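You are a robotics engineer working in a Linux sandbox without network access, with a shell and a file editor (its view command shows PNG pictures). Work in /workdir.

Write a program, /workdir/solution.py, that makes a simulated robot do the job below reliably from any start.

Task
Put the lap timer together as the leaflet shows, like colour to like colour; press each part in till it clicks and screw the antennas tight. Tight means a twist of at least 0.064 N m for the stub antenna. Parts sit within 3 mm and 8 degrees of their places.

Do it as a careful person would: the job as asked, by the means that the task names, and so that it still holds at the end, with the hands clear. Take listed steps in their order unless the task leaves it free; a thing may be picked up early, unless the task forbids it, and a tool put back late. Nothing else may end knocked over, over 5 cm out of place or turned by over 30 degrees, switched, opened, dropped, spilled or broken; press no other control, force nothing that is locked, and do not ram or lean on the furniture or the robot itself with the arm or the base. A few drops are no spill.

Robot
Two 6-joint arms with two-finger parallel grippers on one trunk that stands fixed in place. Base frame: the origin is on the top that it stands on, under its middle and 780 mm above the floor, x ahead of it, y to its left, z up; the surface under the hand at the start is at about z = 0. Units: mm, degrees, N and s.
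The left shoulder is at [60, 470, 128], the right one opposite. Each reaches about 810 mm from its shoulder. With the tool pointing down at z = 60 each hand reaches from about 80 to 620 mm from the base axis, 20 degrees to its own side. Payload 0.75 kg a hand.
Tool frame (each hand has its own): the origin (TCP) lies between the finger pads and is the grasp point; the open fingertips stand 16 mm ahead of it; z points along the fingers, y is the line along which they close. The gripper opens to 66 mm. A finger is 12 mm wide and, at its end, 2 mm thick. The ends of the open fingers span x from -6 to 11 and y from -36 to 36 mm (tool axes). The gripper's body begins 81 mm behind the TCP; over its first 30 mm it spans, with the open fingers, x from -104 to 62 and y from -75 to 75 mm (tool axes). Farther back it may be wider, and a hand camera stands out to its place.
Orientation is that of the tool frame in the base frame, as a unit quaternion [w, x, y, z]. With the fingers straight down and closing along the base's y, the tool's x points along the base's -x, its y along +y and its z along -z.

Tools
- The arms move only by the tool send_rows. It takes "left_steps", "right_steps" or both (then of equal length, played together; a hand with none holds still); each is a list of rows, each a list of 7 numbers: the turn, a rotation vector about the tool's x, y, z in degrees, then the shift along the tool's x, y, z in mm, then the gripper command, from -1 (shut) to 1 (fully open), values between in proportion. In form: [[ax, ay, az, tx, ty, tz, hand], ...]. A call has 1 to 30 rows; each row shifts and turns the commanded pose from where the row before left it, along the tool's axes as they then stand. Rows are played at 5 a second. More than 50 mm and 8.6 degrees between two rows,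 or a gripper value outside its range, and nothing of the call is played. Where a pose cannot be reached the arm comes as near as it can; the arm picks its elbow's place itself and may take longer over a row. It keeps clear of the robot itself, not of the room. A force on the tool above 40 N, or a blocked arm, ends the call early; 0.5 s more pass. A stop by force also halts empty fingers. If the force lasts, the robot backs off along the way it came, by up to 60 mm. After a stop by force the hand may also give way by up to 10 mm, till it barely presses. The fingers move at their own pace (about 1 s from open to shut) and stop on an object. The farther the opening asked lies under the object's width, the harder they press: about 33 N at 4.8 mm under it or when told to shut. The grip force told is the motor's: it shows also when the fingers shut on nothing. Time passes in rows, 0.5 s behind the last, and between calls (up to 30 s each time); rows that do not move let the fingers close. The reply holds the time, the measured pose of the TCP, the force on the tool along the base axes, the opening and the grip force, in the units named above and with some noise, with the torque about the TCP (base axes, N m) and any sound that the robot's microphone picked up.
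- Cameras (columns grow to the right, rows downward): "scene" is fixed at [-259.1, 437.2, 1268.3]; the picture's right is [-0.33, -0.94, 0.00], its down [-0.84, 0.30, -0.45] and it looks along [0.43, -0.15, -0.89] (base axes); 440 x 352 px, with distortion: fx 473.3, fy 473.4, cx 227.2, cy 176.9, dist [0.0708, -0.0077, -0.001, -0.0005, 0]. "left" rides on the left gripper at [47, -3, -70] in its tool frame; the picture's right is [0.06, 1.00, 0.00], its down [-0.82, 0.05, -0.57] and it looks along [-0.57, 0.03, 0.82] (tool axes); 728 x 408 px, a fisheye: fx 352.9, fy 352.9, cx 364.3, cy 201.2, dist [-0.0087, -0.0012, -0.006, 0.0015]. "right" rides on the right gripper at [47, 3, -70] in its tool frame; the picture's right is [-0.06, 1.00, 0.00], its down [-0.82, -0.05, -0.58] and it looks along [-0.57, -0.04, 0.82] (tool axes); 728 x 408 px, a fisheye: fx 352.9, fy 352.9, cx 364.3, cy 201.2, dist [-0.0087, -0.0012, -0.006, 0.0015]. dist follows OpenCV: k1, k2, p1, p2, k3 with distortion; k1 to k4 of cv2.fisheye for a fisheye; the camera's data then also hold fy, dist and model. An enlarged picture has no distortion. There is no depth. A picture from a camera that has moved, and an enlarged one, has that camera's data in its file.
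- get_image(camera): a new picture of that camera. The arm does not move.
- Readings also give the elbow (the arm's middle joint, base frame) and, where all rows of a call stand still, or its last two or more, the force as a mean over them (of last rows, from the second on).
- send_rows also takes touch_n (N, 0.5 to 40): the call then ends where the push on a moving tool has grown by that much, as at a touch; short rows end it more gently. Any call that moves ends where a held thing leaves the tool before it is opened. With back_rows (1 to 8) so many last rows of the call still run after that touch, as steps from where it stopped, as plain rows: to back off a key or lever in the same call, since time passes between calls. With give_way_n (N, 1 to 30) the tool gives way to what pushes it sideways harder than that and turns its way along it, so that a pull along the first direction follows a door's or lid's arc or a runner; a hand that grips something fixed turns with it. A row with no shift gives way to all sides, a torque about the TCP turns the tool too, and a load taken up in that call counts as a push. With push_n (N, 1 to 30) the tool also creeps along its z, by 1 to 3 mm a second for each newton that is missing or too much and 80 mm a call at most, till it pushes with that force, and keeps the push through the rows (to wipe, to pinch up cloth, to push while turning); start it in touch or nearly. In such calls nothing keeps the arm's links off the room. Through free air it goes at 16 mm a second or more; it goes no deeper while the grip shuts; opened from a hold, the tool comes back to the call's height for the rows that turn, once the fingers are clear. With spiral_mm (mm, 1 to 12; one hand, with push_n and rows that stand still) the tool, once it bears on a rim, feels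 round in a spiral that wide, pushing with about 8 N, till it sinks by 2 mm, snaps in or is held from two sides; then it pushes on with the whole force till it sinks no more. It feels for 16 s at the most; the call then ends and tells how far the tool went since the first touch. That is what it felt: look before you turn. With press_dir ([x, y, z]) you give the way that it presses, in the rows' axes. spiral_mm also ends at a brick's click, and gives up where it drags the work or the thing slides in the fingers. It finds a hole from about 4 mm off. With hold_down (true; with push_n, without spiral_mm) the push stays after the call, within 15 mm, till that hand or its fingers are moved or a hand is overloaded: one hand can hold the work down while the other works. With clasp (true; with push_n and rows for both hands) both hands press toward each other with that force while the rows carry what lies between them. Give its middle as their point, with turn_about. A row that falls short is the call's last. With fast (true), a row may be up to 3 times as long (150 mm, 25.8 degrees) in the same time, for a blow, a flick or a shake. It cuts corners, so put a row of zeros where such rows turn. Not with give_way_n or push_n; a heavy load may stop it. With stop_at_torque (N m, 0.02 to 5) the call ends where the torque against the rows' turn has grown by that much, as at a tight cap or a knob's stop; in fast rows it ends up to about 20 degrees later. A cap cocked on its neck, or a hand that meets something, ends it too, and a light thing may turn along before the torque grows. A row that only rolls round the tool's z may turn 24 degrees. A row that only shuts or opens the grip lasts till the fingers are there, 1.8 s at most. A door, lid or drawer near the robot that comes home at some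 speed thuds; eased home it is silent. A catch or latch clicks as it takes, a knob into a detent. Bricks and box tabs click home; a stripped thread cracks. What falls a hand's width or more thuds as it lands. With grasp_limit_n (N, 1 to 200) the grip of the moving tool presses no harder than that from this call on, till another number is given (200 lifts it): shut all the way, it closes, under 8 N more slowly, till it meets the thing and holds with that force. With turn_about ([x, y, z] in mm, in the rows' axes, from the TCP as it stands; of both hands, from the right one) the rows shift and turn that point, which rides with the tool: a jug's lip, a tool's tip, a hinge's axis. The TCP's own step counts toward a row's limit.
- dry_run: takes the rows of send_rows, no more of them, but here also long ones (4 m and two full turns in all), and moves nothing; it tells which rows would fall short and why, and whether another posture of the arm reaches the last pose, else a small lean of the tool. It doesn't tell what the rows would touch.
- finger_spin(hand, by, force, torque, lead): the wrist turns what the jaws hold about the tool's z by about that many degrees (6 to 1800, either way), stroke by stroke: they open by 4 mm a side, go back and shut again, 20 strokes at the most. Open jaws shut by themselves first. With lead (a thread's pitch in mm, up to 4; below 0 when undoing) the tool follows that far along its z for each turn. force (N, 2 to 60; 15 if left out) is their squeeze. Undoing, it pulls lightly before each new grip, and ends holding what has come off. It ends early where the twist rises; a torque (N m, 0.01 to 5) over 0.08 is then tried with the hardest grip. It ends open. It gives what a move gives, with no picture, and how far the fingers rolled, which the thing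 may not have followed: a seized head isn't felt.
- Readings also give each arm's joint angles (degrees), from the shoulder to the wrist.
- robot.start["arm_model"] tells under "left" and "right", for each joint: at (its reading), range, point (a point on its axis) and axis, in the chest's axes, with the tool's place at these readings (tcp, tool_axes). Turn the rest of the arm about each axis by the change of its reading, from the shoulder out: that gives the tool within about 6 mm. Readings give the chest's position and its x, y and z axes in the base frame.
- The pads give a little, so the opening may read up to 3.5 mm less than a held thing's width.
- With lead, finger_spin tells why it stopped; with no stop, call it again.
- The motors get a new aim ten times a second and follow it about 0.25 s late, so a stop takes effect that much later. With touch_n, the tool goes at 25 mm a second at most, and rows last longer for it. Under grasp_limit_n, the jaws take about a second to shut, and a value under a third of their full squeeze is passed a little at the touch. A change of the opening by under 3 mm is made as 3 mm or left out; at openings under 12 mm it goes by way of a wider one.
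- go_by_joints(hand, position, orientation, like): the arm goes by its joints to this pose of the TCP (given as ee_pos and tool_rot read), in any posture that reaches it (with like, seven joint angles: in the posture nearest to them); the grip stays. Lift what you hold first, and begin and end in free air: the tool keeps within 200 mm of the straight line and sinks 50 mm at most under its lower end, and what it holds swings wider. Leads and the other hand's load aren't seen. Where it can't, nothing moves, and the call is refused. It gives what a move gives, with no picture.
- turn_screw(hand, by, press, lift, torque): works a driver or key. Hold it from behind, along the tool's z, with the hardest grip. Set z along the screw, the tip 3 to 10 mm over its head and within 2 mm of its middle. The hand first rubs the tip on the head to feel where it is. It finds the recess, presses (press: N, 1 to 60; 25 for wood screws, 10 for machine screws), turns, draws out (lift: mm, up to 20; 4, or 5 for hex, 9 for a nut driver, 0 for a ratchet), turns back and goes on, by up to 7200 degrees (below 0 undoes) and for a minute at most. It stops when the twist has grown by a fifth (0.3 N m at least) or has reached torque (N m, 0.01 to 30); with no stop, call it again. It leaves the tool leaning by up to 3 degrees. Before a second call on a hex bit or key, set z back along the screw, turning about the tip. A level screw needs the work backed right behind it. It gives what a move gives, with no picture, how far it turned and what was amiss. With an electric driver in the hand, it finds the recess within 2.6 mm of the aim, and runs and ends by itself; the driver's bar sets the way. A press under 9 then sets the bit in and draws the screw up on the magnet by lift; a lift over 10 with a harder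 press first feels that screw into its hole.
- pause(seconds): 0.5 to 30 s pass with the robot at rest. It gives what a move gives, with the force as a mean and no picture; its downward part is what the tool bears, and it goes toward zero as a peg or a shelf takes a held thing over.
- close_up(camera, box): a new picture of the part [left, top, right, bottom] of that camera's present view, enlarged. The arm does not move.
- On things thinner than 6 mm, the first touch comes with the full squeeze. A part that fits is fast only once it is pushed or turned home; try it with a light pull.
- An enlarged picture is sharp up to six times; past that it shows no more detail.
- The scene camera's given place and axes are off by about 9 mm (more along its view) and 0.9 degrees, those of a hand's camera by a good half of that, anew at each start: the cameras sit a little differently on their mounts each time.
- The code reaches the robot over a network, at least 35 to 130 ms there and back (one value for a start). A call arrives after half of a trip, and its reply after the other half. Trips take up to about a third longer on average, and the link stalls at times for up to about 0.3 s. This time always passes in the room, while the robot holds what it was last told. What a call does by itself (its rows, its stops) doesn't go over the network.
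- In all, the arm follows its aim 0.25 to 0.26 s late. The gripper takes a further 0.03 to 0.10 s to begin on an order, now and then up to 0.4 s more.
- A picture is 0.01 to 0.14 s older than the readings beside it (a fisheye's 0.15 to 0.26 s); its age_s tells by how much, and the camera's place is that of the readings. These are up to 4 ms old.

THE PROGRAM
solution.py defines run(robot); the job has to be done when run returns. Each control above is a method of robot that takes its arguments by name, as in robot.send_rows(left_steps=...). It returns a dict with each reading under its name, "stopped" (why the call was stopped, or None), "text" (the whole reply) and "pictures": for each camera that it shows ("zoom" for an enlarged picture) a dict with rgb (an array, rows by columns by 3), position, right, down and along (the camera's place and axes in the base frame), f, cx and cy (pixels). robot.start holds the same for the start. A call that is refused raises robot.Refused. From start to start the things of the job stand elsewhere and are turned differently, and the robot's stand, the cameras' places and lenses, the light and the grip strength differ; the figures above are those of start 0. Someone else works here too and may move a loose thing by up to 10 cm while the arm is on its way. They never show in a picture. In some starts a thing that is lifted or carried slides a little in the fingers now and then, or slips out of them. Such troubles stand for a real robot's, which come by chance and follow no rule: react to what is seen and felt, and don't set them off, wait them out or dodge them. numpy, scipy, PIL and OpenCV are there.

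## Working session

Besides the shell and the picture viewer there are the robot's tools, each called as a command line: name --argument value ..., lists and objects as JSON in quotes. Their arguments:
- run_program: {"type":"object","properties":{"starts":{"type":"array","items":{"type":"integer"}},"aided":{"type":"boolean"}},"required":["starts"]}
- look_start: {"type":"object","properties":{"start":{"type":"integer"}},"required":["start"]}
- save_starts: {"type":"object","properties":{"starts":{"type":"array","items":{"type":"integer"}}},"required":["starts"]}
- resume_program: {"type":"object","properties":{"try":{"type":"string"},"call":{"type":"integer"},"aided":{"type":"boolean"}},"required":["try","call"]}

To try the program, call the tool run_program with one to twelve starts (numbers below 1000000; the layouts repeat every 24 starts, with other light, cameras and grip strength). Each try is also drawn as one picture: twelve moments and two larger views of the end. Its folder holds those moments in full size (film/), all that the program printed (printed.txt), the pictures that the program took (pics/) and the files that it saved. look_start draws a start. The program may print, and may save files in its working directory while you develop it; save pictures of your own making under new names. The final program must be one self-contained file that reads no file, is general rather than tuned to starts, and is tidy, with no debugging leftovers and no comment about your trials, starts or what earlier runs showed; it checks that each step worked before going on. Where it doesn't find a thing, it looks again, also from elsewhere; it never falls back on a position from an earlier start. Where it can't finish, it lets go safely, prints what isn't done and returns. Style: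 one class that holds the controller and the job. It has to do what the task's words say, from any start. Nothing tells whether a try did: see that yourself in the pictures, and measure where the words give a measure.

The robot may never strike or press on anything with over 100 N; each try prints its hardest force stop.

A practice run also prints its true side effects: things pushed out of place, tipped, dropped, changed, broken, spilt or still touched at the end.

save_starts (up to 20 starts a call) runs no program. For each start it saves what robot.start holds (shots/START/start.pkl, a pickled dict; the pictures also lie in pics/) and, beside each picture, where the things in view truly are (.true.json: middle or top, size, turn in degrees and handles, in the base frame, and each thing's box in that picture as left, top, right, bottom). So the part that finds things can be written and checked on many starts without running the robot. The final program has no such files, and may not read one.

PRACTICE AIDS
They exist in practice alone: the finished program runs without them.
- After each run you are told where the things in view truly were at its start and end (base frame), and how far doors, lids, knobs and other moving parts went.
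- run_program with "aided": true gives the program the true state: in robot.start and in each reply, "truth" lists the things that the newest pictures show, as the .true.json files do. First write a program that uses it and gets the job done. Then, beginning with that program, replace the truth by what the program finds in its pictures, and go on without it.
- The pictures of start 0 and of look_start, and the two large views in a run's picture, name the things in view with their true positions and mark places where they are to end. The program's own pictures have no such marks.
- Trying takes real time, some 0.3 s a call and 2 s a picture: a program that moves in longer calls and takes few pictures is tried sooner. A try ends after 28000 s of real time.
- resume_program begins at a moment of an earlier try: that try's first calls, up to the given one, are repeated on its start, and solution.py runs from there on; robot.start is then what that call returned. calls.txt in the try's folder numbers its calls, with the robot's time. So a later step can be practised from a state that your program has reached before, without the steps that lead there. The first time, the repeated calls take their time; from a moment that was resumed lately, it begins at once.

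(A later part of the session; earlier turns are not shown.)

```bash
cd /workdir/runs && for r in 060_start3 060_start5 060_start7; do echo "#### $r"; grep "=====\|TROUBLE\|DROP\|truth\|grip cost\|SET DOWN\|GAVE\|snap\|WALL\|reached\|seek [a-z]* *card\|seek proc\|seek ant" $r/dbg.txt | tr -s ' ' | sed 's/\[ /[/g; s/ \]/]/g' | cut -c1-110 | awk '/=====/{printf "\n%s %s %s:",$2,$3,$5; next} /seek/{gsub(/ seek [a-z]*( card)?/,""); gsub(/\[.*/,""); printf "%s",$0; next} /grip cost/{printf " G%s%s",$3,($4=="DETOUR"?"D":""); next} /reached/{printf " r"; next} {printf " |%s",$0}' | cut -c1-420; echo; done
```

```text
#### 060_start3

red card p5: G2 r |DROP at 0.63 [276.7 250.5 66.4 -2.7 -1.6 5.2] | truth [([281.0, 280.0, 22.0], -74.0, 90, [12.0, 32.0])] |TROUBLE the red card slipped out of the fingers
red card p8: p9 0.74  G499D p11 0.91  G468D r |SET DOWN
red card p16: G308 p17 0.86  G284 r | ! call 85 ['heard: snap', "stopped in row 13: touch"]
yellow card p26: G9 r | ! call 113 ['heard: snap', "stopped in row 13: touch"]
green card p34: G19 r |DROP at 0.89 [315.5 241.9 68.1 -1. -1.4 3.3] | truth [([285.0, 231.0, 24.0], -59.0, 91, [17.0, 30.0])] |TROUBLE the green card slipped out of the fingers
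green card p37: p38 0.88  G322D p40 0.96  G308D r |SET DOWN
green card p45: G215 p46 0.29  p46 0.31  |TROUBLE the green card is not where it was
green card p47: p48 0.75  G962D p50 0.67  G120 p52 0.78  G256 p54 0.51  p54 0.56  G202 r |TROUBLE the arm met something on its way
green card p63: |SET DOWN |TROUBLE the green card cannot be fitted as it is held
green card p64: G230 p65 0.44  p65 0.82  G286 r | ! call 261 ['heard: snap', "stopped in row 16: touch"]
processor #266 : G7 r |DROP at 0.59 [268.4 240.3 57. 7.2 0.3 4.3] | truth [([254.0, 260.0, 26.0], -92.0, 89, [14.0, 38.0])] |TROUBLE the processor slipped out of the fingers
processor #286 : p78 0.42  p78 0.52  p80 0.43  p80 0.55  G299D p82 0.47  p82 0.87  G409D p84 0.64  G304D r |TROUBLE the fingers missed the processor
processor #310 : G438D p89 0.75  G345D r |TROUBLE the fingers missed the processor
processor #327 : G463D p94 0.50  p94 0.74  G349D r |SET DOWN
processor #351 : G163 p100 0.66  G164 r |TROUBLE the fingers missed the processor
processor #374 : G223 p107 0.75  G269 r |TROUBLE the processor did not go into its place |GAVE UP processor [([276.0, 319.0, 55.0], -91.0, 5, [35.0, 74.0])] |SET DOWN
antenna #482 : G5 r |DROP at 1.04 [348.1 357.3 71.7 -0.3 -1.5 8.8] | truth [([398.0, 428.0, 8.0], -56.0, 90, [0.0, 16.0]), ([353.0, 88.0, 39.0], -90.0, 0, [4.0, 74.0]), ([353.0,  |TROUBLE the antenna slipped out of the fingers
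antenna #501 : p136 0.67  G812D p138 0.72  G1077D r |TROUBLE the hand did not get to the antenna
antenna #515 : G1106D p143 0.73  G1123D r |TROUBLE the hand did not get to the antenna
antenna #528 : G1126D p148 0.72  G985D r |TROUBLE the hand did not get to the antenna
antenna #540 : G922D p153 0.87  G915D r |TROUBLE the hand did not get to the antenna
antenna #553 : G1026D p158 0.68  G1162D r |TROUBLE the hand did not get to the antenna |GAVE UP antenna [([398.0, 428.0, 8.0], -56.0, 90, [0.0, 16.0]), ([353.0, 88.0, 39.0], -90.0, 0, [4.0, 74.0]),  |WALL 1956 {'send_rows': 1131, 'close_up': 273, 'get_image': 10} cpu 400 calls 570 pics 162 t 1106.8

#### 060_start5

red card p5: G2 r |DROP at 0.54 [311.1 227.2 54.9 -0.2 -0.1 -2.6] | truth [([294.0, 237.0, 24.0], -91.0, 83, [13.0, 36.0])] |TROUBLE the red card slipped out of the fingers
red card p8: p9 0.86  G247 p11 0.94  G259 r | ! call 67 ['heard: snap', "stopped in row 19: touch"]
yellow card p20: G6 r | ! call 103 ['heard: snap', "stopped in row 15: touch"]
green card p29: G5 r |DROP at 0.90 [344.9 247.9 61.4 -2.7 5.2 -7.7] | truth [([347.0, 230.0, 25.0], -20.0, 90, [12.0, 38.0])] |TROUBLE the green card slipped out of the fingers
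green card p32: p33 0.80  G270D p35 0.97  G195 |TROUBLE the green card is not where it was
green card p39: p40 0.93  G270D p42 0.98  G206 r | ! call 187 ['heard: snap', "stopped in row 17: touch"]
processor #192 : G5 r |DROP at 0.49 [318.8 226.2 74.7 5.3 -0.6 -0.8] | truth [([299.0, 294.0, 33.0], 134.0, 90, [28.0, 37.0])] |TROUBLE the processor slipped out of the fingers
processor #210 : p56 0.53  p56 0.58  G17 p58 0.31  p58 0.49  |TROUBLE the processor is not where it was
processor #217 : p60 0.60  G18 p62 0.47  p62 0.57  G16 |TROUBLE the processor is not where it was
processor #227 : p65 0.61  G18 p67 0.51  p67 0.57  G17 |TROUBLE the processor is not where it was
processor #237 : p70 0.60  G7 p72 0.55  p72 0.52  |TROUBLE the processor is not where it was
processor #244 : p74 0.60  G7 p76 0.56  G16 |TROUBLE the processor is not where it was |GAVE UP processor [([299.0, 294.0, 33.0], 134.0, 90, [28.0, 37.0])]
antenna #255 : G1 r |DROP at 0.83 [391.2 323.5 62.4 -0.4 3.6 -1.4] | truth [([313.0, 335.0, 26.0], -103.0, 83, [14.0, 39.0]), ([406.0, 95.0, 39.0], -94.0, 0, [4.0, 74.0]), ([402. |TROUBLE the antenna slipped out of the fingers
antenna #284 : p84 0.34  p84 0.39  p86 0.35  p86 0.41  p88 0.43  p88 0.44  p90 0.40  p90 0.45  p92 0.43  p92 0.42  p94 0.00 None 0s p94 0.51  p96 0.25  p96 0.26  p98 0.48  p98 0.38  p100 0.61  G203 p102 0.79  G252D r |SET DOWN
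antenna #338 : G141 p109 0.28  p109 0.40  |TROUBLE the antenna is not where it was
antenna #344 : p111 0.76  G149 p113 0.32  p113 0.40  |TROUBLE the antenna is not where it was
antenna #352 : p115 0.78  G190 p117 0.53  p117 0.52  |TROUBLE the antenna is not where it was
antenna #360 : p119 0.76  G150 p121 0.27  p121 0.61  G225 p123 0.39  p123 0.63  |TROUBLE the antenna lies so that it cannot be gripped |GAVE UP antenna [([153.0, 219.0, 8.0], -40.0, 90, [-3.0, 19.0]), ([406.0, 95.0, 39.0], -94.0, 0, [4.0, 74.0]), |WALL 1506 {'send_rows': 727, 'close_up': 227, 'get_image': 10} cpu 367 calls 376 pics 124 t 820.3

#### 060_start7

red card p5: G18 r |DROP at 0.57 [246.5 213.1 71.8 -1.7 6.3 7.2] | truth [([260.0, 187.0, 12.0], -3.0, 54, [-3.0, 28.0])] |TROUBLE the red card slipped out of the fingers
red card p8: p9 0.66  G340 p11 0.52  p11 0.44  |TROUBLE the red card is not where it was
red card p12: p13 0.75  G443D p15 0.94  G218 r | ! call 110 ['heard: snap', "stopped in row 13: touch"]
yellow card p32: G9 r | ! call 141 ['heard: snap', "stopped in row 12: touch"]
green card p41: G21 r |DROP at 0.71 [266.5 213.5 60.9 9.6 6.6 -4.1] | truth [([288.0, 219.0, 23.0], -119.0, 89, [17.0, 29.0])] |TROUBLE the green card slipped out of the fingers
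green card p44: p45 0.76  G333D p47 0.92  G347D r |SET DOWN
green card p52: G152 p53 0.65  G144 r | ! call 233 ['heard: snap', "stopped in row 16: touch"]
processor #238 : G3 r |DROP at 0.20 [227.8 170.5 73.8 -1.8 -3.9 4.6] | truth [([185.0, 133.0, 32.0], -18.0, 70, [8.0, 55.0])] |TROUBLE the processor slipped out of the fingers
processor #256 : p67 0.61  G16 |TROUBLE the processor is not where it was
processor #264 : p71 0.64  G19 p73 0.62  G293D p75 0.64  G677D |TROUBLE the processor is not where it was
processor #279 : p79 0.70  G566D p81 0.71  G301D |TROUBLE the processor is not where it was
processor #289 : p84 0.46  p84 0.64  G439D p86 0.71  G1181D |TROUBLE the processor is not where it was
processor #306 : p91 0.62  G391 p93 0.79  G302D p95 0.83  G304D r |SET DOWN |GAVE UP processor [([287.0, 458.0, 51.0], -3.0, 90, [46.0, 55.0])]
antenna #337 : G2 r |DROP at 0.15 [325.7 185.9 64.3 -0.2 2.6 0.1] | truth [([326.0, 185.0, 35.0], -73.0, 0, [0.0, 70.0]), ([318.0, 103.0, 39.0], -94.0, 0, [4.0, 74.0]), ([315.0, |TROUBLE the antenna slipped out of the fingers
antenna #352 : p104 0.43  p104 0.51  p106 0.43  p106 0.52  p108 0.82  G291 p110 0.53  p110 0.50  |TROUBLE the antenna is not where it was
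antenna #365 : p112 0.50  p112 0.46  p114 0.53  p114 0.48  p116 0.46  p116 0.51  p118 0.49  p118 0.47  p120 0.53  p120 0.54  p122 0.22  p122 0.53  p124 0.00 None 0s p124 0.00 None 0s p126 0.50  p126 0.46  p128 0.37  p128 0.62  G1 p130 0.50  p130 0.54  |TROUBLE the antenna is not where it was
antenna #396 : p132 0.56  G318D p134 0.54  p134 0.46  |TROUBLE the antenna is not where it was
antenna #403 : p136 0.45  p136 0.54  p138 0.56  G2 p140 0.52  p140 0.52  |TROUBLE the antenna is not where it was
antenna #412 : p142 0.56  G0 p144 0.63  G0 r r |WALL 2009 {'send_rows': 1034, 'close_up': 302, 'get_image': 9} cpu 509 calls 495 pics 159 t 1159.6
```

```bash
cd /workdir/dev; ls; cat b.sh final.sh; wc -l p1_vision.py p2_models.py p3_job.py
```

```text
a0.txt
a1.txt
ana1.py
arm.py
axis.pkl
b.sh
base_cal.pkl
base_cal2.pkl
beep.pkl
beep2.pkl
brief.sh
cal.py
cal_base.py
cal_base2.py
cal_f3.py
cal_f4.py
cal_fing.py
cal_fing2.py
cal_misc.py
cal_rack.py
ctl0.py
dbg.py
dbg0.py
dry.py
dry2.py
dry3.py
e.py
e1.py
e10.py
e2.py
e3.py
e4.py
e5.py
e6.py
e7.py
e8.py
e9.py
ed.py
final.sh
job0.py
l.sh
lib.py
mine.py
mine2.py
models.py
off.py
old
ortho.py
p1_vision.py
p2_models.py
p3_job.py
p3_v1.py
pecks.py
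rack_cal.pkl
show.py
t.py
t10.py
t11.py
t12.py
t13.py
t14.py
t15.py
t16.py
t17.py
t18.py
t19.py
t2.py
t20.py
t21.py
t3.py
t30.py
t31.py
t32.py
t33.py
t34.py
t35.py
t36.py
t37.py
t38.py
t39.py
t4.py
t40.py
t41.py
t42.py
t43.py
t44.py
t45.py
t46.py
t47.py
t48.py
t49.py
t5.py
t50.py
t51.py
t52.py
t53.py
t54.py
t6.py
t60.py
t61.py
t62.py
t63.py
t64.py
t65.py
t66.py
t67.py
t7.py
t8.py
t9.py
vent.pkl
vent2.pkl
vis.py
x1.py
x2.py
x3.py
x4.py
x5.py
x6.py
x7.py
x8.py
x_head.py
#!/bin/bash
cd /workdir/dev; cat p1_vision.py p2_models.py p3_job.py dbg.py $1 > ../solution.py; python3 -m py_compile ../solution.py && echo built
#!/bin/bash
cd /workdir/dev; (cat p1_vision.py p2_models.py p3_job.py; printf '\n\ndef run(robot):\n    LapTimerJob(robot).run()\n') > ../solution.py; python3 -m py_compile ../solution.py && echo built final; wc -l ../solution.py
  353 p1_vision.py
  210 p2_models.py
  982 p3_job.py
 1545 total
```

```bash
cd /workdir/dev; sed -n 1,420p p3_job.py
```

```text
# The job

JOINTS = [0, 1, 3, 4, 5, 6]
FRICTION = np.array([0.13, 0.55, 0.29, 0.09, 0.12, 0.07])
PINCH, TIPS = frame((0, 0, 9)), frame((-4, 0, -16))
DETOUR, CRAMPED = 90, 400
SNUG = (0.4, 0.6, 0.4, 0.6, 0.7, 0.6)
SLIDES = ((0.93, 1.1, SNUG, (3, 5, 7, 9)), (0.75, 1.25, (0.6, 0.7, 1, 1.5, 5, 2), (-4, 0, 4, 8), (-4, 4)),
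          (0.55, 1.25, (2, 0.7, 2, 1.5, 5, 2), (-6, 0, 7), range(-96, 97, 12), (25,)))
PARKED = frame((300, -420, 260)) @ DOWN
SURVEY = [frame(spot, (0, tilt, 0)) @ DOWN for spot, tilt in (((370, 400, 260), 10), ((220, 170, 250), 15),
                                                              ((350, 90, 260), 10), ((410, 130, 260), -15))]


class LapTimerJob:
    """Controls the left arm and does the job. A step that goes wrong raises RuntimeError and is tried again."""

    def __init__(self, robot):
        self.robot, start = robot, robot.start
        self.arm = start["arm_model"]["left"]
        joints = np.array(self.arm["point"] + [self.arm["tcp"]])
        self.shoulder = joints[1] + start["chest position"]
        self.links = norm(np.diff(joints[[1, 3, 5, 7]], axis=0), axis=1)
        self.held, self.hold, self.grip, self.slack, self.clicked = None, None, 1.0, np.zeros(6), False
        self.take_readings(start)
        self.mount = inv(self.read) @ camera_pose(start["pictures"]["left"])
        self.lean, self.rise, self.levels, self.gain = np.zeros(3), 0.0, [], None

        self.base, self.rack, self.hood = timer_base(), parts_rack(), hood()
        self.antennas = [antenna(*post) for post in POSTS]
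        self.parts = [*map(card, SLOTS), processor(), beeper(), *map(cell, HOLDERS), self.hood, *self.antennas]
        for part in self.parts:
            if part.cradle is not None:
                part.on, part.pose, part.missing = self.rack, part.cradle, False
        self.hand = SimpleNamespace()
        self.wall, self.leaflet, self.keep_out = wall(), leaflet(), keep_out(*self.shoulder[:2])
        self.room = [robot_body(*self.shoulder[:2]), self.wall, self.leaflet]

    # The arm

    def take_readings(self, reply):
        self.reply, self.width = reply, reply["left_width"]
        self.read = self.reading("left")

    def reading(self, side):
        turn = Rotation.from_quat(np.roll(self.reply[side + "_tool_rot"], -1))
        return frame(self.reply[side + "_ee_pos"], turn.as_matrix())

    def bearing(self, pose):
        return np.degrees(np.arctan2(pose[1, 3] - self.shoulder[1], pose[0, 3] - self.shoulder[0]))

    def inward(self):
        """The level direction from the hand to the shoulder. The soft arm yields the other way when it presses down."""
        return apply(spin(self.bearing(self.read)), (-1, 0, 0))

    def levelled(self, pose, sign=1):
        """A pose as read, corrected for the lean and height that the pictures showed; sign -1 is the way back."""
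        lean = frame(turn=sign * apply(spin(self.bearing(pose)), self.lean))
        return frame(pose[:3, 3] + sign * self.rise * UP, (lean @ pose)[:3, :3])

    @property
    def tool(self):
        return self.levelled(self.read)

    def jacobian(self):
        chain, columns = frame(self.reply["chest position"]), []
        for j in JOINTS:
            axis, point = np.array(self.arm["axis"][j]), np.array(self.arm["point"][j])
            now = chain[:3, :3] @ axis
            columns.append(np.r_[np.radians(np.cross(now, self.read[:3, 3] - apply(chain, point))), now])
            turn = self.reply["left_joint angles"][j] - self.arm["at"][j]
            chain = chain @ frame(point) @ frame(turn=axis * turn) @ frame(-point)
        return np.array(columns).T

    def line(self, start, goal, step):
        """Poses along a straight line, with the wrist turned the way that stays inside its range."""
        ends = [np.r_[p[:3, 3], plumb(-p[:3, 2]), wrap(heading(p @ DOWN) - self.bearing(p))] for p in (start, goal)]
        count = max(1, int(np.ceil(norm(ends[1][:3] - ends[0][:3]) / step)))
        while True:
            poses = np.array([frame(v[:3], v[3:6]) @ spin(v[6] + self.bearing(frame(v[:3]))) @ DOWN
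                              for v in np.linspace(*ends, count + 1)])
            turn = np.degrees(Rotation.from_matrix((inv(poses[:-1]) @ poses[1:])[:, :3, :3]).magnitude()).max()
            if turn < 8.5:
                return poses
            count = int(count * turn / 8.5) + 1

    def rows(self, poses):
        steps = [twist(inv(a) @ b).tolist() for a, b in zip(poses, poses[1:])]
        return [step[3:] + step[:3] + [self.grip] for step in steps]

    def still(self, count):
        return [[0.0] * 6 + [self.grip]] * count

    def send(self, rows, **options):
        """Play rows; tells whether they all ran."""
        for first in range(0, len(rows), 30):
            self.take_readings(self.robot.send_rows(left_steps=rows[first:first + 30], **options))
            self.clicked = self.clicked or "snap" in self.reply["text"]
            if self.reply["stopped"]:
                self.slack[:] = 0
                return False
        return True

    def within_reach(self, pose):
        """A pose or, where the arm is too short for it, the same place with the hand leant towards the shoulder."""
        upper, fore, hand = self.links
        for _ in range(40):
            reach = pose[:3, 3] - hand * pose[:3, 2] - self.shoulder
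            if norm(reach) > upper + fore - 6:
                pose = shifted(pose, np.r_[0, 0, 0, 0.5 * unit(np.cross(pose[:3, 2], reach))])
        return pose

    def move(self, goal, step=40, hold=1, touching=False):
        """Go straight to a pose. On short ways each joint is first sent on by as much as friction holds it back."""
        start, goal, jacobian = self.read, self.within_reach(self.levelled(goal, -1)), self.jacobian()
        turns = np.linalg.solve(jacobian, gap(goal, start))
        way = np.clip(turns * np.maximum(norm(jacobian[:3], axis=0), 0.6) / 0.8, -1, 1) * (np.abs(turns).max() < 15)
        lead = np.abs(way) * (np.sign(way) * FRICTION - self.slack)
        begin, end = (shifted(pose, jacobian @ lead) for pose in (start, goal))
        ran = self.send(self.rows([start, *self.line(begin, end, step)]) + self.still(hold))
        self.check_grip()
        if not ran:
            raise RuntimeError("the arm met something on its way")
        turns, left = (np.linalg.solve(self.jacobian(), gap(goal, pose)) for pose in (start, self.read))
        self.slack = self.slack + lead + left
        if not touching:
            followed = np.sign(turns) * (turns - left) > 0.08
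            self.slack = np.where(followed, np.sign(turns) * FRICTION, np.clip(self.slack, -FRICTION, FRICTION))

    def bears(self):
        return self.reply["left_force"][2] > 13

    def settle(self, goal, within):
        """Creep up to a pose till the readings agree with it, or till the hand bears on something."""
        for _ in range(6):
            self.move(goal, 8)
            if norm(gap(goal, self.tool)[:3] * (1, 1, 0.5)) < within or self.bears():
                break

    def set_grip(self, width, force=200):
        self.grip = float(np.clip(width / 33 - 1, -1, 1))
        self.send(self.still(3), grasp_limit_n=force)

    def check_grip(self):
        part = self.held
        if part and self.reply["stopped"]:
            self.send(self.still(4))
        if part and self.width < part.size - 6:
            self.lose(part)
            raise RuntimeError(f"the {part.name} slipped out of the fingers")

    def park_right_arm(self):
        start = self.reading("right")
        way = gap(PARKED, start)
        count = 1 + int(max(norm(way[:3]) / 45, norm(way[3:]) / 8))
        poses = [shifted(start, change) for change in np.linspace(0, way, count + 1)]
        self.take_readings(self.robot.send_rows(right_steps=self.rows(poses)[:30]))

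    # What is where

    def pose_of(self, item):
        if item.on is None:
            return item.pose
        carrier = self.tool if item.on is self.hand else item.on.pose
        return None if carrier is None else carrier @ item.pose

    def put(self, item, pose, on=None):
        item.on, item.missing = on, pose is None
        item.pose = pose if on is None else inv(self.tool if on is self.hand else on.pose) @ pose
        self.held = next((part for part in self.parts if part.on is self.hand), None)

    def lose(self, item):
        """Mark a thing as missing. The base and the rack keep their poses, so that the hand still keeps clear of them."""
        item.last_seen, item.missing = self.pose_of(item), True
        if item is not self.base and item is not self.rack:
            self.put(item, None)

    def at_seat(self, part, pose):
        return norm(gap(pose, self.base.pose @ part.seat)[:3]) < 10 and not fallen(part, pose)

    def load(self, holder):
        return [part for part in self.parts if part.on is holder]

    def whole(self, item):
        """The model of a thing together with the parts that it holds."""
        load = [solid for part in self.load(item) for solid in moved(part.model.solids, part.pose)]
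        return shape(item.model.solids + load) if load else item.model

    def known(self, *but):
        items = [self.base, self.rack, *self.parts, *self.room]
        return [item for item in items if not any(item is other for other in but) and self.pose_of(item) is not None]

    # Keeping clear

    def posture(self, poses):
        """The elbow's and the wrist's place for tool poses, and a cost for nearing the ends of the joints' ranges."""
        upper, fore, hand = self.links
        axes = (self.levelled(poses[-1], -1) @ inv(poses[-1]))[:3, :3] @ poses[:, :3, :3]
        wrist = poses[:, :3, 3] - hand * axes[..., 2]
        reach = wrist - self.shoulder
        span = norm(reach, axis=1)
        sink = angle(reach, UP) - np.degrees(np.arccos(np.clip((upper ** 2 + span ** 2 - fore ** 2) / (2 * upper * span), -1, 1)))
        radians = np.radians(sink)[:, None]
        elbow = self.shoulder + upper * (unit(reach * (1, 1, 0)) * np.sin(radians) + UP * np.cos(radians))
        bend = angle(wrist - elbow, axes[..., 2])
        roll = angle(np.cross(wrist - elbow, axes[..., 2]), axes[..., 1])
        beyond = [span - upper - fore + 12, 3 * (sink - 75), 25 - bend, 3 * (bend - 118), 0.4 * (roll - 145),
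                  0.8 * (30 - reach @ (0.974, 0.225, 0))]
        return elbow, wrist, (np.maximum(beyond, 0) ** 2).sum(0) + 2e-4 * roll ** 2

    def crowding(self, poses, width, room, load=(), but=(), sag=0.0):
        """A cost for each tool pose: the arm, the hand or its load comes closer to something than room, or strains."""
        def penalty(intrusion):
            return np.maximum(intrusion, 0) ** 2 + 12 * np.maximum(intrusion - room + 1.5, 0) ** 2

        poses = np.array(poses)
        hand = hand_points(round(width))
        points = np.vstack([hand, np.reshape(load, (-1, 3))])
        elbow, wrist, cost = self.posture(poses)
        points = points @ poses[:, :3, :3].transpose(0, 2, 1) + poses[:, None, :3, 3]
        cost += np.maximum(55 - 0.5 * norm(points[:, :len(hand), :2] - self.shoulder[:2], axis=2).min(1), 0) ** 2
        points = np.concatenate([np.linspace(elbow, wrist, 6, axis=1), points], 1) - sag * UP
        margins = np.r_[90, [45] * 5, np.clip(-0.08 * hand[:, 2], 0, 8), np.zeros(len(load))] + room
        cost += penalty((margins - 2 - points[..., 2]).max(1))
        for item in [self.keep_out, *self.known(self.held, *but)]:
            place, corners = self.pose_of(item), item.model.points
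            pose_index, point_index = np.nonzero(points[..., 2] - margins < apply(place, corners)[:, 2].max() + item.berth)
            own, wanted = apply(inv(place), points[pose_index, point_index]), margins[point_index] + item.berth
            near = reduce(np.maximum, np.maximum(corners.min(0) - own, own - corners.max(0)).T) < wanted
            intrusion = np.zeros(len(poses))
            np.maximum.at(intrusion, pose_index[near], wanted[near] - clearance(item.model, own[near]))
            cost += penalty(intrusion)
        return cost

    def burden(self):
        return apply(self.held.pose, skin(self.held.model)) if self.held else ()

    def travel(self, goal):
        """Go up, across and down to a pose, by the lowest way that keeps clear of everything known if the arm sags."""
        def raised(pose, height):
            return lifted(pose, max(0.0, height - pose[2, 3]))

        start, width, load = self.tool, max(self.width, 33 * (self.grip + 1)), self.burden()
        middle = frame((270, 250, 0), (0, 0, heading(goal @ DOWN))) @ DOWN
        sag, best = min(18, 0.2 * norm(gap(goal, start))), None
        for detour, height in product(([], [middle]), range(60, 261, 20)):
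            stops = [raised(pose, height) for pose in (start, *detour, goal)]
            poses = np.vstack([self.line(a, b, 20) for a, b in zip(stops, stops[1:])])
            cost = norm(self.crowding(poses, width, 22, load, sag=sag)) + 0.1 * height + 30 * len(detour)
            if best is None or cost < best[0]:
                best = cost, stops
            if best[0] < 0.1 * height + 10:
                break
        for stop in best[1]:
            if min(norm(gap(stop, self.tool)), norm(gap(stop, goal))) > 4:
                self.move(stop, hold=0)
        self.move(goal, hold=2)
        self.recall_level()

    # Seeing

    def look(self, box=NEAR):
        picture = self.robot.close_up(camera="left", box=box)["pictures"]["zoom"]
        if self.gain is None:
            self.gain = white_balance(picture["rgb"])
        view = make_view(picture, self.gain)
        view.camera, view.fingers = self.tool @ self.mount, shape(finger_solids(self.width))
        return view

    def calibrate_mount(self):
        """Find out how the camera sits on the hand, from the fingers in its picture."""
        view, spread = self.look(), np.diag(np.square([5, 5, 5, 0.3, 0.3, 0.3]))
        tries = [fit(view, view.fingers, inv(self.mount @ frame((0, 0, depth))), spread, search=70) for depth in range(-12, 13, 4)]
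        found = fit(view, view.fingers, max(tries, key=lambda t: t.score).pose, spread)
        if found.score > 0.5:
            self.mount = inv(found.pose)
        return found.score > 0.75

    def backdrop(self, view, item):
        others = self.known(item, *self.load(item))
        return [(view.fingers, inv(self.mount))] + [(o.model, inv(view.camera) @ self.pose_of(o)) for o in others]

    def refit(self, view, part, pose, spread, search):
        """Fit a part near a pose in the base frame; a round part keeps its turn about its axis."""
        free = np.where(np.arange(-3, 3) == part.axis, 0.01, 1)
        found = fit(view, part.model, inv(view.camera) @ pose, spread * np.outer(free, free), self.backdrop(view, part), search)
        found.pose = view.camera @ found.pose
        return found

    def red_at_red_end(self, view, part, pose):
        """Whether a cell in this pose is red at its red end and only there, as far as its ends are in view."""
        pose = inv(view.camera) @ pose
        side = 9 * unit(inv(pose)[:3, 3] * (1, 0, 1))
        for end in (-1, 1):
            places = product((25 * end, 27 * end, 29 * end), (-35, 0, 35))
            points = np.array([apply(pose @ frame((0, y, 0), (0, roll, 0)), side) for y, roll in places])
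            pixels = project(view, points)
            seen = ((pixels > 0) & (pixels < view.size - 1)).all(1)
            for model, other in self.backdrop(view, part):
                seen &= cast(model, other, unit(points))[0] > norm(points, axis=1) - 3
            hue, saturation, _ = view.hsv[pixels[seen, 1].astype(int), pixels[seen, 0].astype(int)].T
            if len(hue) > 4 and (np.mean((np.abs(wrap(hue)) < 18) & (saturation > 0.45)) > 0.3) != (end < 0):
                return False
        return True

    def vent_on_top(self, view, pose):
        """Whether the beeper in this pose shows its vent, a dark dot, on top and only there, if seen end on from near by."""
        pose = inv(view.camera) @ pose
        eye = inv(pose)[:3, 3] - 15 * UP
        if norm(eye) > 220 or abs(unit(eye)[2]) < 0.85:
            return True
        steps = np.arange(-4, 4.1, 0.5)
        spots = np.array(list(product(steps, steps, [22 if eye[2] > 0 else 9])))
        rings = spots[:, None] + lathe(0, 0, [(0.7, 0), (2.6, 0)], 12)
        dot, around = np.split(sample(view.tones, project(view, apply(pose, rings)))[..., 0], 2, axis=1)
        return (around.min(1) - dot.max(1) > 0.3 * around.mean(1)).any() == (eye[2] > 0)

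    def right_way_round(self, view, part, pose):
        """Tells the ends apart of the parts whose outline looks the same both ways."""
        if part.name == "cell":
            return self.red_at_red_end(view, part, pose)
        return part.name != "beeper" or self.vent_on_top(view, pose)

    def recall_level(self):
        """Take the lean and height last seen from about this pose; gives how many degrees that may be off."""
        def distance(level):
            return norm(level[0][:3, 3] - self.read[:3, 3]) + 0.6 * angle(level[0][:3, 0], self.read[:3, 0])

        if not self.levels:
            return 4.0
        level = min(reversed(self.levels), key=lambda level: distance(level) // 60)
        self.lean, self.rise = level[1:]
        return 0.4 + 0.008 * distance(level)

    def level_on(self, view, holder, seen):
        """Take the pose in which the camera sees the base or the rack. They stand level, which levels the readings."""
        self.lean = self.lean - apply(spin(-self.bearing(self.read)), plumb((self.tool @ self.mount @ seen)[:3, 2]))
        self.rise -= (self.tool @ self.mount @ seen)[2, 3]
        self.levels.append((self.read, self.lean, self.rise))
        view.camera = self.tool @ self.mount
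        pose = view.camera @ seen
        self.put(holder, on_desk(pose))
        if holder.seen_close is None or norm(pose[:2, 3] - self.tool[:2, 3]) < 130:
            holder.seen_close = holder.pose

    def locate(self, view, holder, search):
        """Refresh the pose of the base or the rack; gives how well the picture agrees, 1 where it hardly shows them."""
        def refit(doubt, shift, search, height=0):
            spread = leeway(holder.pose, frame(self.tool[:3, 3]), doubt * np.array([0, 0, 2, 1, 1, 0]))
            spread += leeway(holder.pose, holder.pose, (shift, shift, 0.1, 0.05, 0.05, shift / 3))
            return fit(view, model, inv(view.camera) @ lifted(holder.pose, height), spread, backdrop, search)

        doubt = self.recall_level()
        view.camera = self.tool @ self.mount
        model, backdrop = self.whole(holder), self.backdrop(view, holder)
        found = refit(doubt, 15 if search else 2, search)
        if found.count < 30:
            return 1.0
        if found.score < 0.6:
            others = [refit(doubt + 1.5, 15, search, height) for height in (-7, 0, 7)] if search else [refit(doubt, 5, 30)]
            found = max([found, *others], key=lambda f: (f.score - 0.08 * (f is not found)) * (f.count >= 30))
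        if found.count < 90 and found.score < 0.55:
            return 1.0
        if found.score > 0.4:
            self.level_on(view, holder, found.pose)
        return found.score

    def confirm(self, view, holder, search):
        """Refresh the pose of the base or the rack; tells whether it still stands about where it stood."""
        score = self.locate(view, holder, search)
        if score < (0.55 if search else 0.4):
            better, pose = self.seek(view, holder)
            if better > max(0.55, score + 0.1):
                if norm(gap(pose, holder.pose)) > 35:
                    return False
                self.level_on(view, holder, inv(view.camera) @ pose)
                return True
        return score > (0.4 if search else 0.25)

    def guesses(self, view, item):
        """Lists of poses to try for a thing.

        They lie around its known pose, stand in the rack's free cradles or in its seat, or put its key patch on a
        patch of that colour that nothing known accounts for.
        """
        if item.pose is not None:
            for steps, yaws in ((range(-24, 25, 6), (0,)), (range(-60, 61, 20), range(-12, 13, 6))):
                yield [item.pose @ frame((x, y, 0), (0, 0, yaw)) for x, y, yaw in product(steps, steps, yaws)]
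        elif item.cradle is not None and item.last_seen is not None:
            free = [part.cradle for part in self.parts if part.name == item.name and part.on is not self.rack]
            yield from (leaning(self.rack.pose @ cradle) for cradle in free)
            yield leaning(self.base.pose @ lifted(item.seat, 4))
        loaded = [(colour, apply(part.pose, point), area) for part in self.load(item) for colour, point, area in part.keys[:1]]
        eye, others = view.camera[:3, 3], self.known(item, *self.load(item))
        for colour, point, area in ([key for key in loaded if key[0] != "black"][:-5:-1] or loaded[-1:]) + item.keys:
            taken = [apply(self.pose_of(o), key[1]) - eye for o in others for key in o.keys if key[0] == colour]
            for middle, pixels in blobs(view, colour):
                ray = rays_of(view, middle)
                way = view.camera[:3, :3] @ ray
                far = way[2] > -0.3 or norm((eye - way * eye[2] / way[2] - self.shoulder)[:2]) > 700
                if far or any(norm(np.cross(way, spot)) < 16 for spot in taken):
                    continue
                heights = {o.name: eye[2] + way[2] * cast(o.model, inv(view.camera) @ self.pose_of(o), ray[None])[0][0]
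                           for o in others}
                floor = max(0.0, *(heights.pop(name, 0.0) for name in ("base", "rack", "hood")))
                size = pixels * ((floor - eye[2]) / way[2] / view.f) ** 2 * ray[2] ** 3 / area
                if max(heights.get(o.name, 0) for o in self.room) > 25 or not 0.2 < size < 3:
                    continue
                for rest, span in item.rests:
                    poses = [lifted(spin(yaw) @ rest, floor) for yaw in range(0, span, 12)]
                    spots = [apply(pose, point) for pose in poses]
                    yield [frame(eye + way * (spot[2] - eye[2]) / way[2] - spot) @ pose for pose, spot in zip(poses, spots)]

    def surprise(self, item, pose):
        """How much a match counts less for being far off, newly upside down, or on a seat, which itself looks alike."""
        if item.pose is not None:
            return min(0.15, 0.004 * max(0.0, norm(gap(pose, item.pose)[:3]) - 18))
        last = item.last_seen
```

```bash
cd /workdir/dev; sed -n 420,700p p3_job.py
```

```text
        last = item.last_seen
        upturned = 0.2 * (pose[2, 2] < -0.9 and (last is None or last[2, 2] > -0.9))
        if last is None:
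            return upturned
        return upturned + min(0.1, 0.001 * norm(gap(pose, last)[:3])) + 0.15 * self.at_seat(item, pose)

    def seek(self, view, item):
        """Search a whole picture for a thing; gives the best score and pose."""
        def refine(pose, others, spans, rough=False):
            loose = fallen(item, pose)
            rock = 12 if loose and not rough else 3
            spread = leeway(pose, frame(apply(pose, item.model.points.mean(0)) if loose else pose[:3, 3]), (8, 8, 4, rock, rock, 6))
            return fit(view, model, inv(view.camera) @ pose, spread, others, int(view.f / 12) * (loose and rough), spans)

        model, backdrop, best = self.whole(item), self.backdrop(view, item), (0.0, None)
        for poses in self.guesses(view, item):
            rough = [refine(pose, backdrop[:1], (int(view.f / (80 if fallen(item, pose) else 25)), 4), True) for pose in poses]
            rough = [found for found in sorted(rough, key=merit)[-10:] if self.right_way_round(view, item, view.camera @ found.pose)]
            for found in rough[-2:]:
                found = refine(view.camera @ found.pose, backdrop, (12, 8, 5, 3, 3, 3))
                pose = rested(item, view.camera @ found.pose)
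                score = found.score * min(1.0, found.count / (0.6 * len(outline(view, model, found.pose, ()).points) + 10))
                score -= self.surprise(item, pose)
                if score > best[0] and (item.pose is None or abs(heading(pose @ inv(item.pose))) < 30):
                    best = score, pose
            if best[0] > 0.7 and self.load(item):
                break
        return best

    def spot(self, view, item):
        score, pose = self.seek(view, item)
        if score < (0.55 if item.pose is None else 0.47):
            return False
        if item is self.base or item is self.rack:
            self.level_on(view, item, inv(view.camera) @ pose)
            self.locate(view, item, 0)
        else:
            self.put(item, pose, self.base if self.at_seat(item, pose) else None)
        return True

    def add_pale_face(self, views, item, pale, wood, xs, ys, yaws):
        """Place a wall or the leaflet where its probe points best fall on pale and on wooden parts of the pictures."""
        probes, signs = np.array(pale + wood, float), np.r_[np.ones(len(pale)), -np.ones(len(wood))]
        spots, maps, scores = np.array(list(product(xs, ys, [0]))), [paleness(view) for view in views], []
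        for yaw in yaws:
            points = spots[:, None] + apply(spin(yaw), probes)
            scores.append(sum(sample(image, project(view, apply(inv(view.camera), points)), cv2.BORDER_CONSTANT) @ signs
                              for view, image in zip(views, maps)))
        turn, spot = np.unravel_index(np.argmax(scores), np.shape(scores))
        item.pose = frame(spots[spot], (0, 0, yaws[turn]))

    def map_room(self, views):
        offsets, along = (5, 12, 25), range(-300, 301, 30)
        face, desk = [(0, y, z) for y in along for z in offsets], [(-x, y, 0) for y in along for x in offsets]
        self.add_pale_face(views, self.wall, face, desk, [350], range(580, 900, 3), range(86, 95))
        face = [(0.506 * z, y, z) for y in np.linspace(-205, 205, 11) for z in (3, 9, 30)]
        desk = [(-x, y, 0) for y in np.linspace(-205, 205, 11) for x in (4, 10, 18)]
        for side, z, offset in product((-1, 1), (4, 25, 50), (5, 14)):
            face.append((0.506 * z, side * (210 - offset), z))
            desk.append((0.506 * z, side * (210 + offset), z))
        self.add_pale_face(views, self.leaflet, face, desk, range(340, 600, 5), range(0, 480, 8), range(-24, 25, 2))

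    def overview(self):
        """A wide picture, levelled on the base and the rack where it shows them."""
        view = self.look(WIDE)
        for holder in (self.base, self.rack):
            if holder.missing or self.locate(view, holder, 25) < 0.4:
                self.spot(view, holder)
        return view

    def survey(self):
        views, calibrated = [], False
        for pose in SURVEY:
            self.move(pose)
            calibrated = calibrated or self.calibrate_mount()
            views.append(self.overview())
        self.map_room(views)
        for part in self.parts:
            if part.missing:
                score, pose = max((self.seek(view, part) for view in views), key=lambda result: result[0])
                if score > 0.55:
                    self.put(part, on_desk(pose) if part is self.hood else pose)

    def find(self, item):
        """Look for a thing around the place where it was last seen, then all over the desk."""
        last = item.last_seen
        places = [] if last is None else [(*last[:2, 3], yaw) for yaw in (0, 70, -70)]
        places += [(x, y, 0) for x, y in ((300, 290), (200, 160), (300, 30), (450, 60), (400, 230), (300, 460), (190, 300))]
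        if not self.held:
            self.grip = 1.0
        for x, y, yaw in places:
            poses = [backed(frame((x, y, 0), (a, b, 0)) @ spin(yaw + turn) @ DOWN, 200)
                     for a, b, turn in product((0, -15, 15, 30), (0, -15, 15, -30, 30), (0, -35))]
            slant = [0.01 * angle(pose[:3, 2], -UP) ** 2 for pose in poses]
            self.travel(poses[np.argmin(self.crowding(poses, 66, 18, self.burden()) + slant)])
            view = self.overview()
            if not item.missing or item.cradle is not None and self.spot(self.look(), item) or self.spot(view, item):
                return
        raise RuntimeError(f"the {item.name} was not found")

    # Taking parts

    def hardship(self, part, tools, width, limit=np.inf):
        """A cost for each tool pose at a part or its place: the slant, the lack of room there and on the way in, old misses."""
        tools = np.array(tools)
        slant = angle(tools[:, :3, 2], -UP)
        costs = 0.03 * slant ** 2 + np.where(slant > 56, np.inf, 0) + 0.02 * angle(tools[:, :3, 0], self.read[:3, 0])
        for old in part.tried:
            costs += 60 * ((norm(tools[:, :3, 3] - old[:3, 3], axis=1) < 10) & (np.abs(tools - old)[:, :3, :3].max((1, 2)) < 0.2))
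        for back, room, share in ((0, 5, 1), (25, 7, 0.3), (55, 10, 0.2)):
            hopeful = costs < limit
            if hopeful.any():
                costs[hopeful] += share * self.crowding(backed(tools[hopeful], back), width, room, but=[part])
        return costs

    def easiest(self, part, tools, width, limit=np.inf):
        costs = self.hardship(part, tools, width, limit)
        return costs.min(), costs.argmin()

    def seating(self, part, grip, limit):
        """The cost of bringing a part to its seat with a grip."""
        seats = [self.base.pose @ part.seat @ turn @ grip.shut for turn in part.turns]
        return self.easiest(part, seats, grip.size + 5, limit)[0]

    def free_spots(self, part):
        """A few places in easy reach that have most room for a part and the hand; the best comes first.

        A flat part may also be laid on the hood, from where a slanted hand can take it without touching the desk.
        """
        radius = max(norm(apply(rest, part.model.points)[:, :2], axis=1).max() for rest, _ in part.rests)
        disc = skin(shape([(lathe(0, 0, [(radius, 20), (radius, 22)], 12), "black", 0)]))
        tools = np.array([frame((x, y, 30)) @ DOWN for x, y in product(range(160, 471, 15), range(-20, 561, 15))])
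        stretch = np.abs(norm(tools[:, :2, 3] - self.shoulder[:2], axis=1) - 300)
        costs = sum(self.crowding(tools @ spin(yaw), 40, 25, disc, [part]) for yaw in (0, 90)) + 0.005 * stretch ** 2
        spots = []
        for index in np.argsort(costs):
            place = tools[index, :3, 3] * (1, 1, 0)
            if len(spots) < 6 and costs[index] < costs.min() + 150 and all(norm(place - spot[:3, 3]) > 60 for spot in spots):
                spots.append(frame(place))
        if part.axis is None and part is not self.hood and self.hood.pose is not None:
            spots += [frame(apply(self.pose_of(self.hood), (x, y, 46.5))) for x, y in product((-28, 28), (-56, 56))]
        return spots

    def places(self, part):
        """Poses in which to lay a part aside, each with the cost of taking it from there to its seat; the best comes first.

        Where no grip does that at one go, the more upright pose is better, with the top away from the shoulder.
        """
        spots, places = self.free_spots(part), []
        ways = [(grip.cost + self.seating(part, grip, CRAMPED - grip.cost), grip) for grip in part.grips if grip.cost < CRAMPED]
        ways = sorted((way for way in ways if way[0] < CRAMPED), key=lambda way: way[0])
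        for rest, span in part.rests:
            ranks, yaws = np.array(list(product(range(len(spots)), range(0, span, 30)))).T
            poses = np.array([spots[rank] @ spin(self.bearing(spots[rank]) + yaw) @ rest for rank, yaw in zip(ranks, yaws)])
            costs = CRAMPED + (angle(rest[:3, 2], UP) / 16) ** 3 + 0.5 * np.abs(wrap(yaws))
            for (cost, grip), turn in product(ways, part.turns):
                limits = np.minimum(costs - 25, costs.min() + 40) - cost
                if limits.max() > 0:
                    taking = self.hardship(part, poses @ turn @ grip.open, grip.opening, limits)
                    costs = np.where(taking < limits, cost + taking, costs)
            places += zip(costs + 10 * ranks, poses)
        return sorted(places, key=lambda place: place[0])

    def laying(self, part, grip, width, places, limit=np.inf):
        """The best way to lay a part that is held so in one of some places: its cost and the tool's pose."""
        best = limit, None
        for onward, pose in places:
            if onward < best[0]:
                tools = pose @ part.turns @ grip
                cost, index = self.easiest(part, tools, width, best[0] - onward)
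                if cost + onward < best[0]:
                    best = cost + onward, tools[index]
        return best

    def borne(self, part):
        """A part's pose as seen, raised as far as it seems sunk into the desk or, if it has fallen, into another thing."""
        pose = self.pose_of(part)
        pose = lifted(pose, max(0.0, -apply(pose, part.model.points)[:, 2].min()))
        for height in range(9 * fallen(part, pose)):
            points = apply(lifted(pose, height), part.model.points)
            if all(clearance(o.model, apply(inv(self.pose_of(o)), points)).min() > -0.5 for o in self.known(part)):
                return lifted(pose, height)
        return pose

    def choose_shove(self, part, best):
        """A way to push a cell along its length into the open with the shut fingertips, if that beats the best grip."""
        pose = lifted(on_desk(self.pose_of(part)), 9)
        plain = [turn @ grip.open for grip in part.grips if grip.cost < 10 for turn in part.turns]
        for side in (-1, 1):
            ways = np.array([frame((0, -42 * side, -1), (a, b, 0)) @ spin(yaw) @ DOWN @ TIPS
                             for a, b, yaw in product((0, -15, 15), range(-24, 25, 6), range(0, 360, 90))])
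            costs = self.crowding(backed(pose @ ways, 35), 0, 5, but=[part]) + 0.03 * angle(ways[:, :3, 2], -UP) ** 2
            for length in range(0, 141, 20):
                shove = frame(side * length * pose[:3, 1])
                costs = np.maximum(costs, self.crowding(shove @ pose @ ways, 0, 5, but=[part]))
                way, core = ways[costs.argmin()], np.linspace((0, -40, 0), (0, 40, 0), 9)
                end = shove @ pose @ way
                cost = max(costs.min(), self.crowding([end, backed(end, 40)], 0, 5, apply(inv(way), core), [part]).max())
                if cost > best.cost:
                    break
                cost += DETOUR + 0.3 * length + self.easiest(part, shove @ pose @ plain, 40, best.cost - cost)[0]
                if length and cost < best.cost:
                    best = SimpleNamespace(cost=cost, open=way, opening=0, shove=shove)
        return best

    def choose_grip(self, part):
        """The grip that best suits both where a part lies and its seat; where that is poor, one to lay it elsewhere."""
        pose, best = self.borne(part), SimpleNamespace(cost=3000, open=None)
        overlap = apply(inv(self.wall.pose) @ pose, part.model.points)[:, 0].max()
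        self.wall.pose = self.wall.pose @ frame((np.clip(overlap, 0, 15), 0, 0))
        for detour in (False, True):
            places = self.places(part) if detour and best.cost > DETOUR else []
            for grip in sorted(part.grips, key=lambda grip: grip.cost):
                cost = DETOUR * max(1, part.laid) ** 2 if detour else grip.cost
                if cost >= best.cost:
                    break
                taking, index = self.easiest(part, [pose @ turn @ grip.open for turn in part.turns], grip.opening, best.cost - cost)
                cost, turn = cost + taking, part.turns[index]
                if cost >= best.cost:
                    continue
                if detour:
                    cost += self.laying(part, grip.shut, grip.size + 6, places, best.cost - cost)[0]
                else:
                    cost += self.seating(part, grip, best.cost - cost)
                if cost < best.cost - 1e-6:
                    best = SimpleNamespace(cost=cost, open=turn @ grip.open, shut=turn @ grip.shut, opening=grip.opening, detour=detour)
                    part.size = grip.size
        best.cost += 120 * sum(norm(old[:3, 3] - pose[:3, 3]) < 35 for old in part.tried)
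        if best.cost > CRAMPED and part.name == "cell":
            best = self.choose_shove(part, best)
        if best.open is None:
            self.lose(part)
            raise RuntimeError(f"the {part.name} lies so that it cannot be gripped")
        return best

    def sight(self, part, search):
        """Take a close look at a part that is about to be gripped.

        In a hole it may have come to lean, and a row of like edges, as the hood's vents, may lock a fit one edge off.
        """
        def refit(pose, deviations, search):
            return self.refit(view, part, pose, leeway(pose, frame(apply(pose, part.keys[0][1])), deviations), search)

        view, holder = self.look(), part.on
        steady = holder is not None and self.confirm(view, holder, search)
        pose = rested(part, self.pose_of(part))
        loose = np.array([10, 10, 4, part.rock, part.rock, 8]) * (1 if search > 25 else 0.4)
        found = refit(pose, (1.5, 1.5, 1, 0.7, 0.7, 2), 0) if steady else refit(pose, loose, search)
        if found.score < 0.85 and holder is None:
            found = max([found] + [refit(found.pose @ frame((0, y, 0)), loose, 0) for y in (-6, 6)], key=merit)
        elif found.score < 0.55:
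            loose[3:5] = loose[2]
            other = max((refit(lean, loose, search) for lean in leaning(pose)), key=merit)
            if other.score > max(0.6, found.score + 0.15):
                found, steady = other, steady and holder is self.base
        if found.score < 0.45 or holder and fallen(part, found.pose) or not self.right_way_round(view, part, found.pose):
            self.lose(part)
            if holder is not None and not steady:
                self.lose(holder)
            raise RuntimeError(f"the {part.name} is not where it was")
        self.put(part, found.pose, holder if steady or holder is self.base else None)

    def reach_round(self, part, grip):
        """Bring the open fingers round a part, by sight."""
        part.tried.append(self.pose_of(part) @ grip)
        self.move(backed(self.pose_of(part) @ grip, 24), 12)
        self.sight(part, 20)
        if self.width < part.size + 12:
            self.settle(backed(self.pose_of(part) @ grip, 20), 1)
        self.move(backed(self.pose_of(part) @ grip, 5), 12)
        for _ in range(3):
            if not self.bears():
                self.settle(self.pose_of(part) @ grip, 0.8)
            self.sight(part, 20)
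            miss = gap(self.pose_of(part) @ grip, self.tool)[:3]
            if norm(miss) < 1.5 or self.bears():
                break
        if norm(miss * (0.7, 0.7, 1)) > 3.5:
            raise RuntimeError(f"the hand did not get to the {part.name}")

    def approach(self, part):
```

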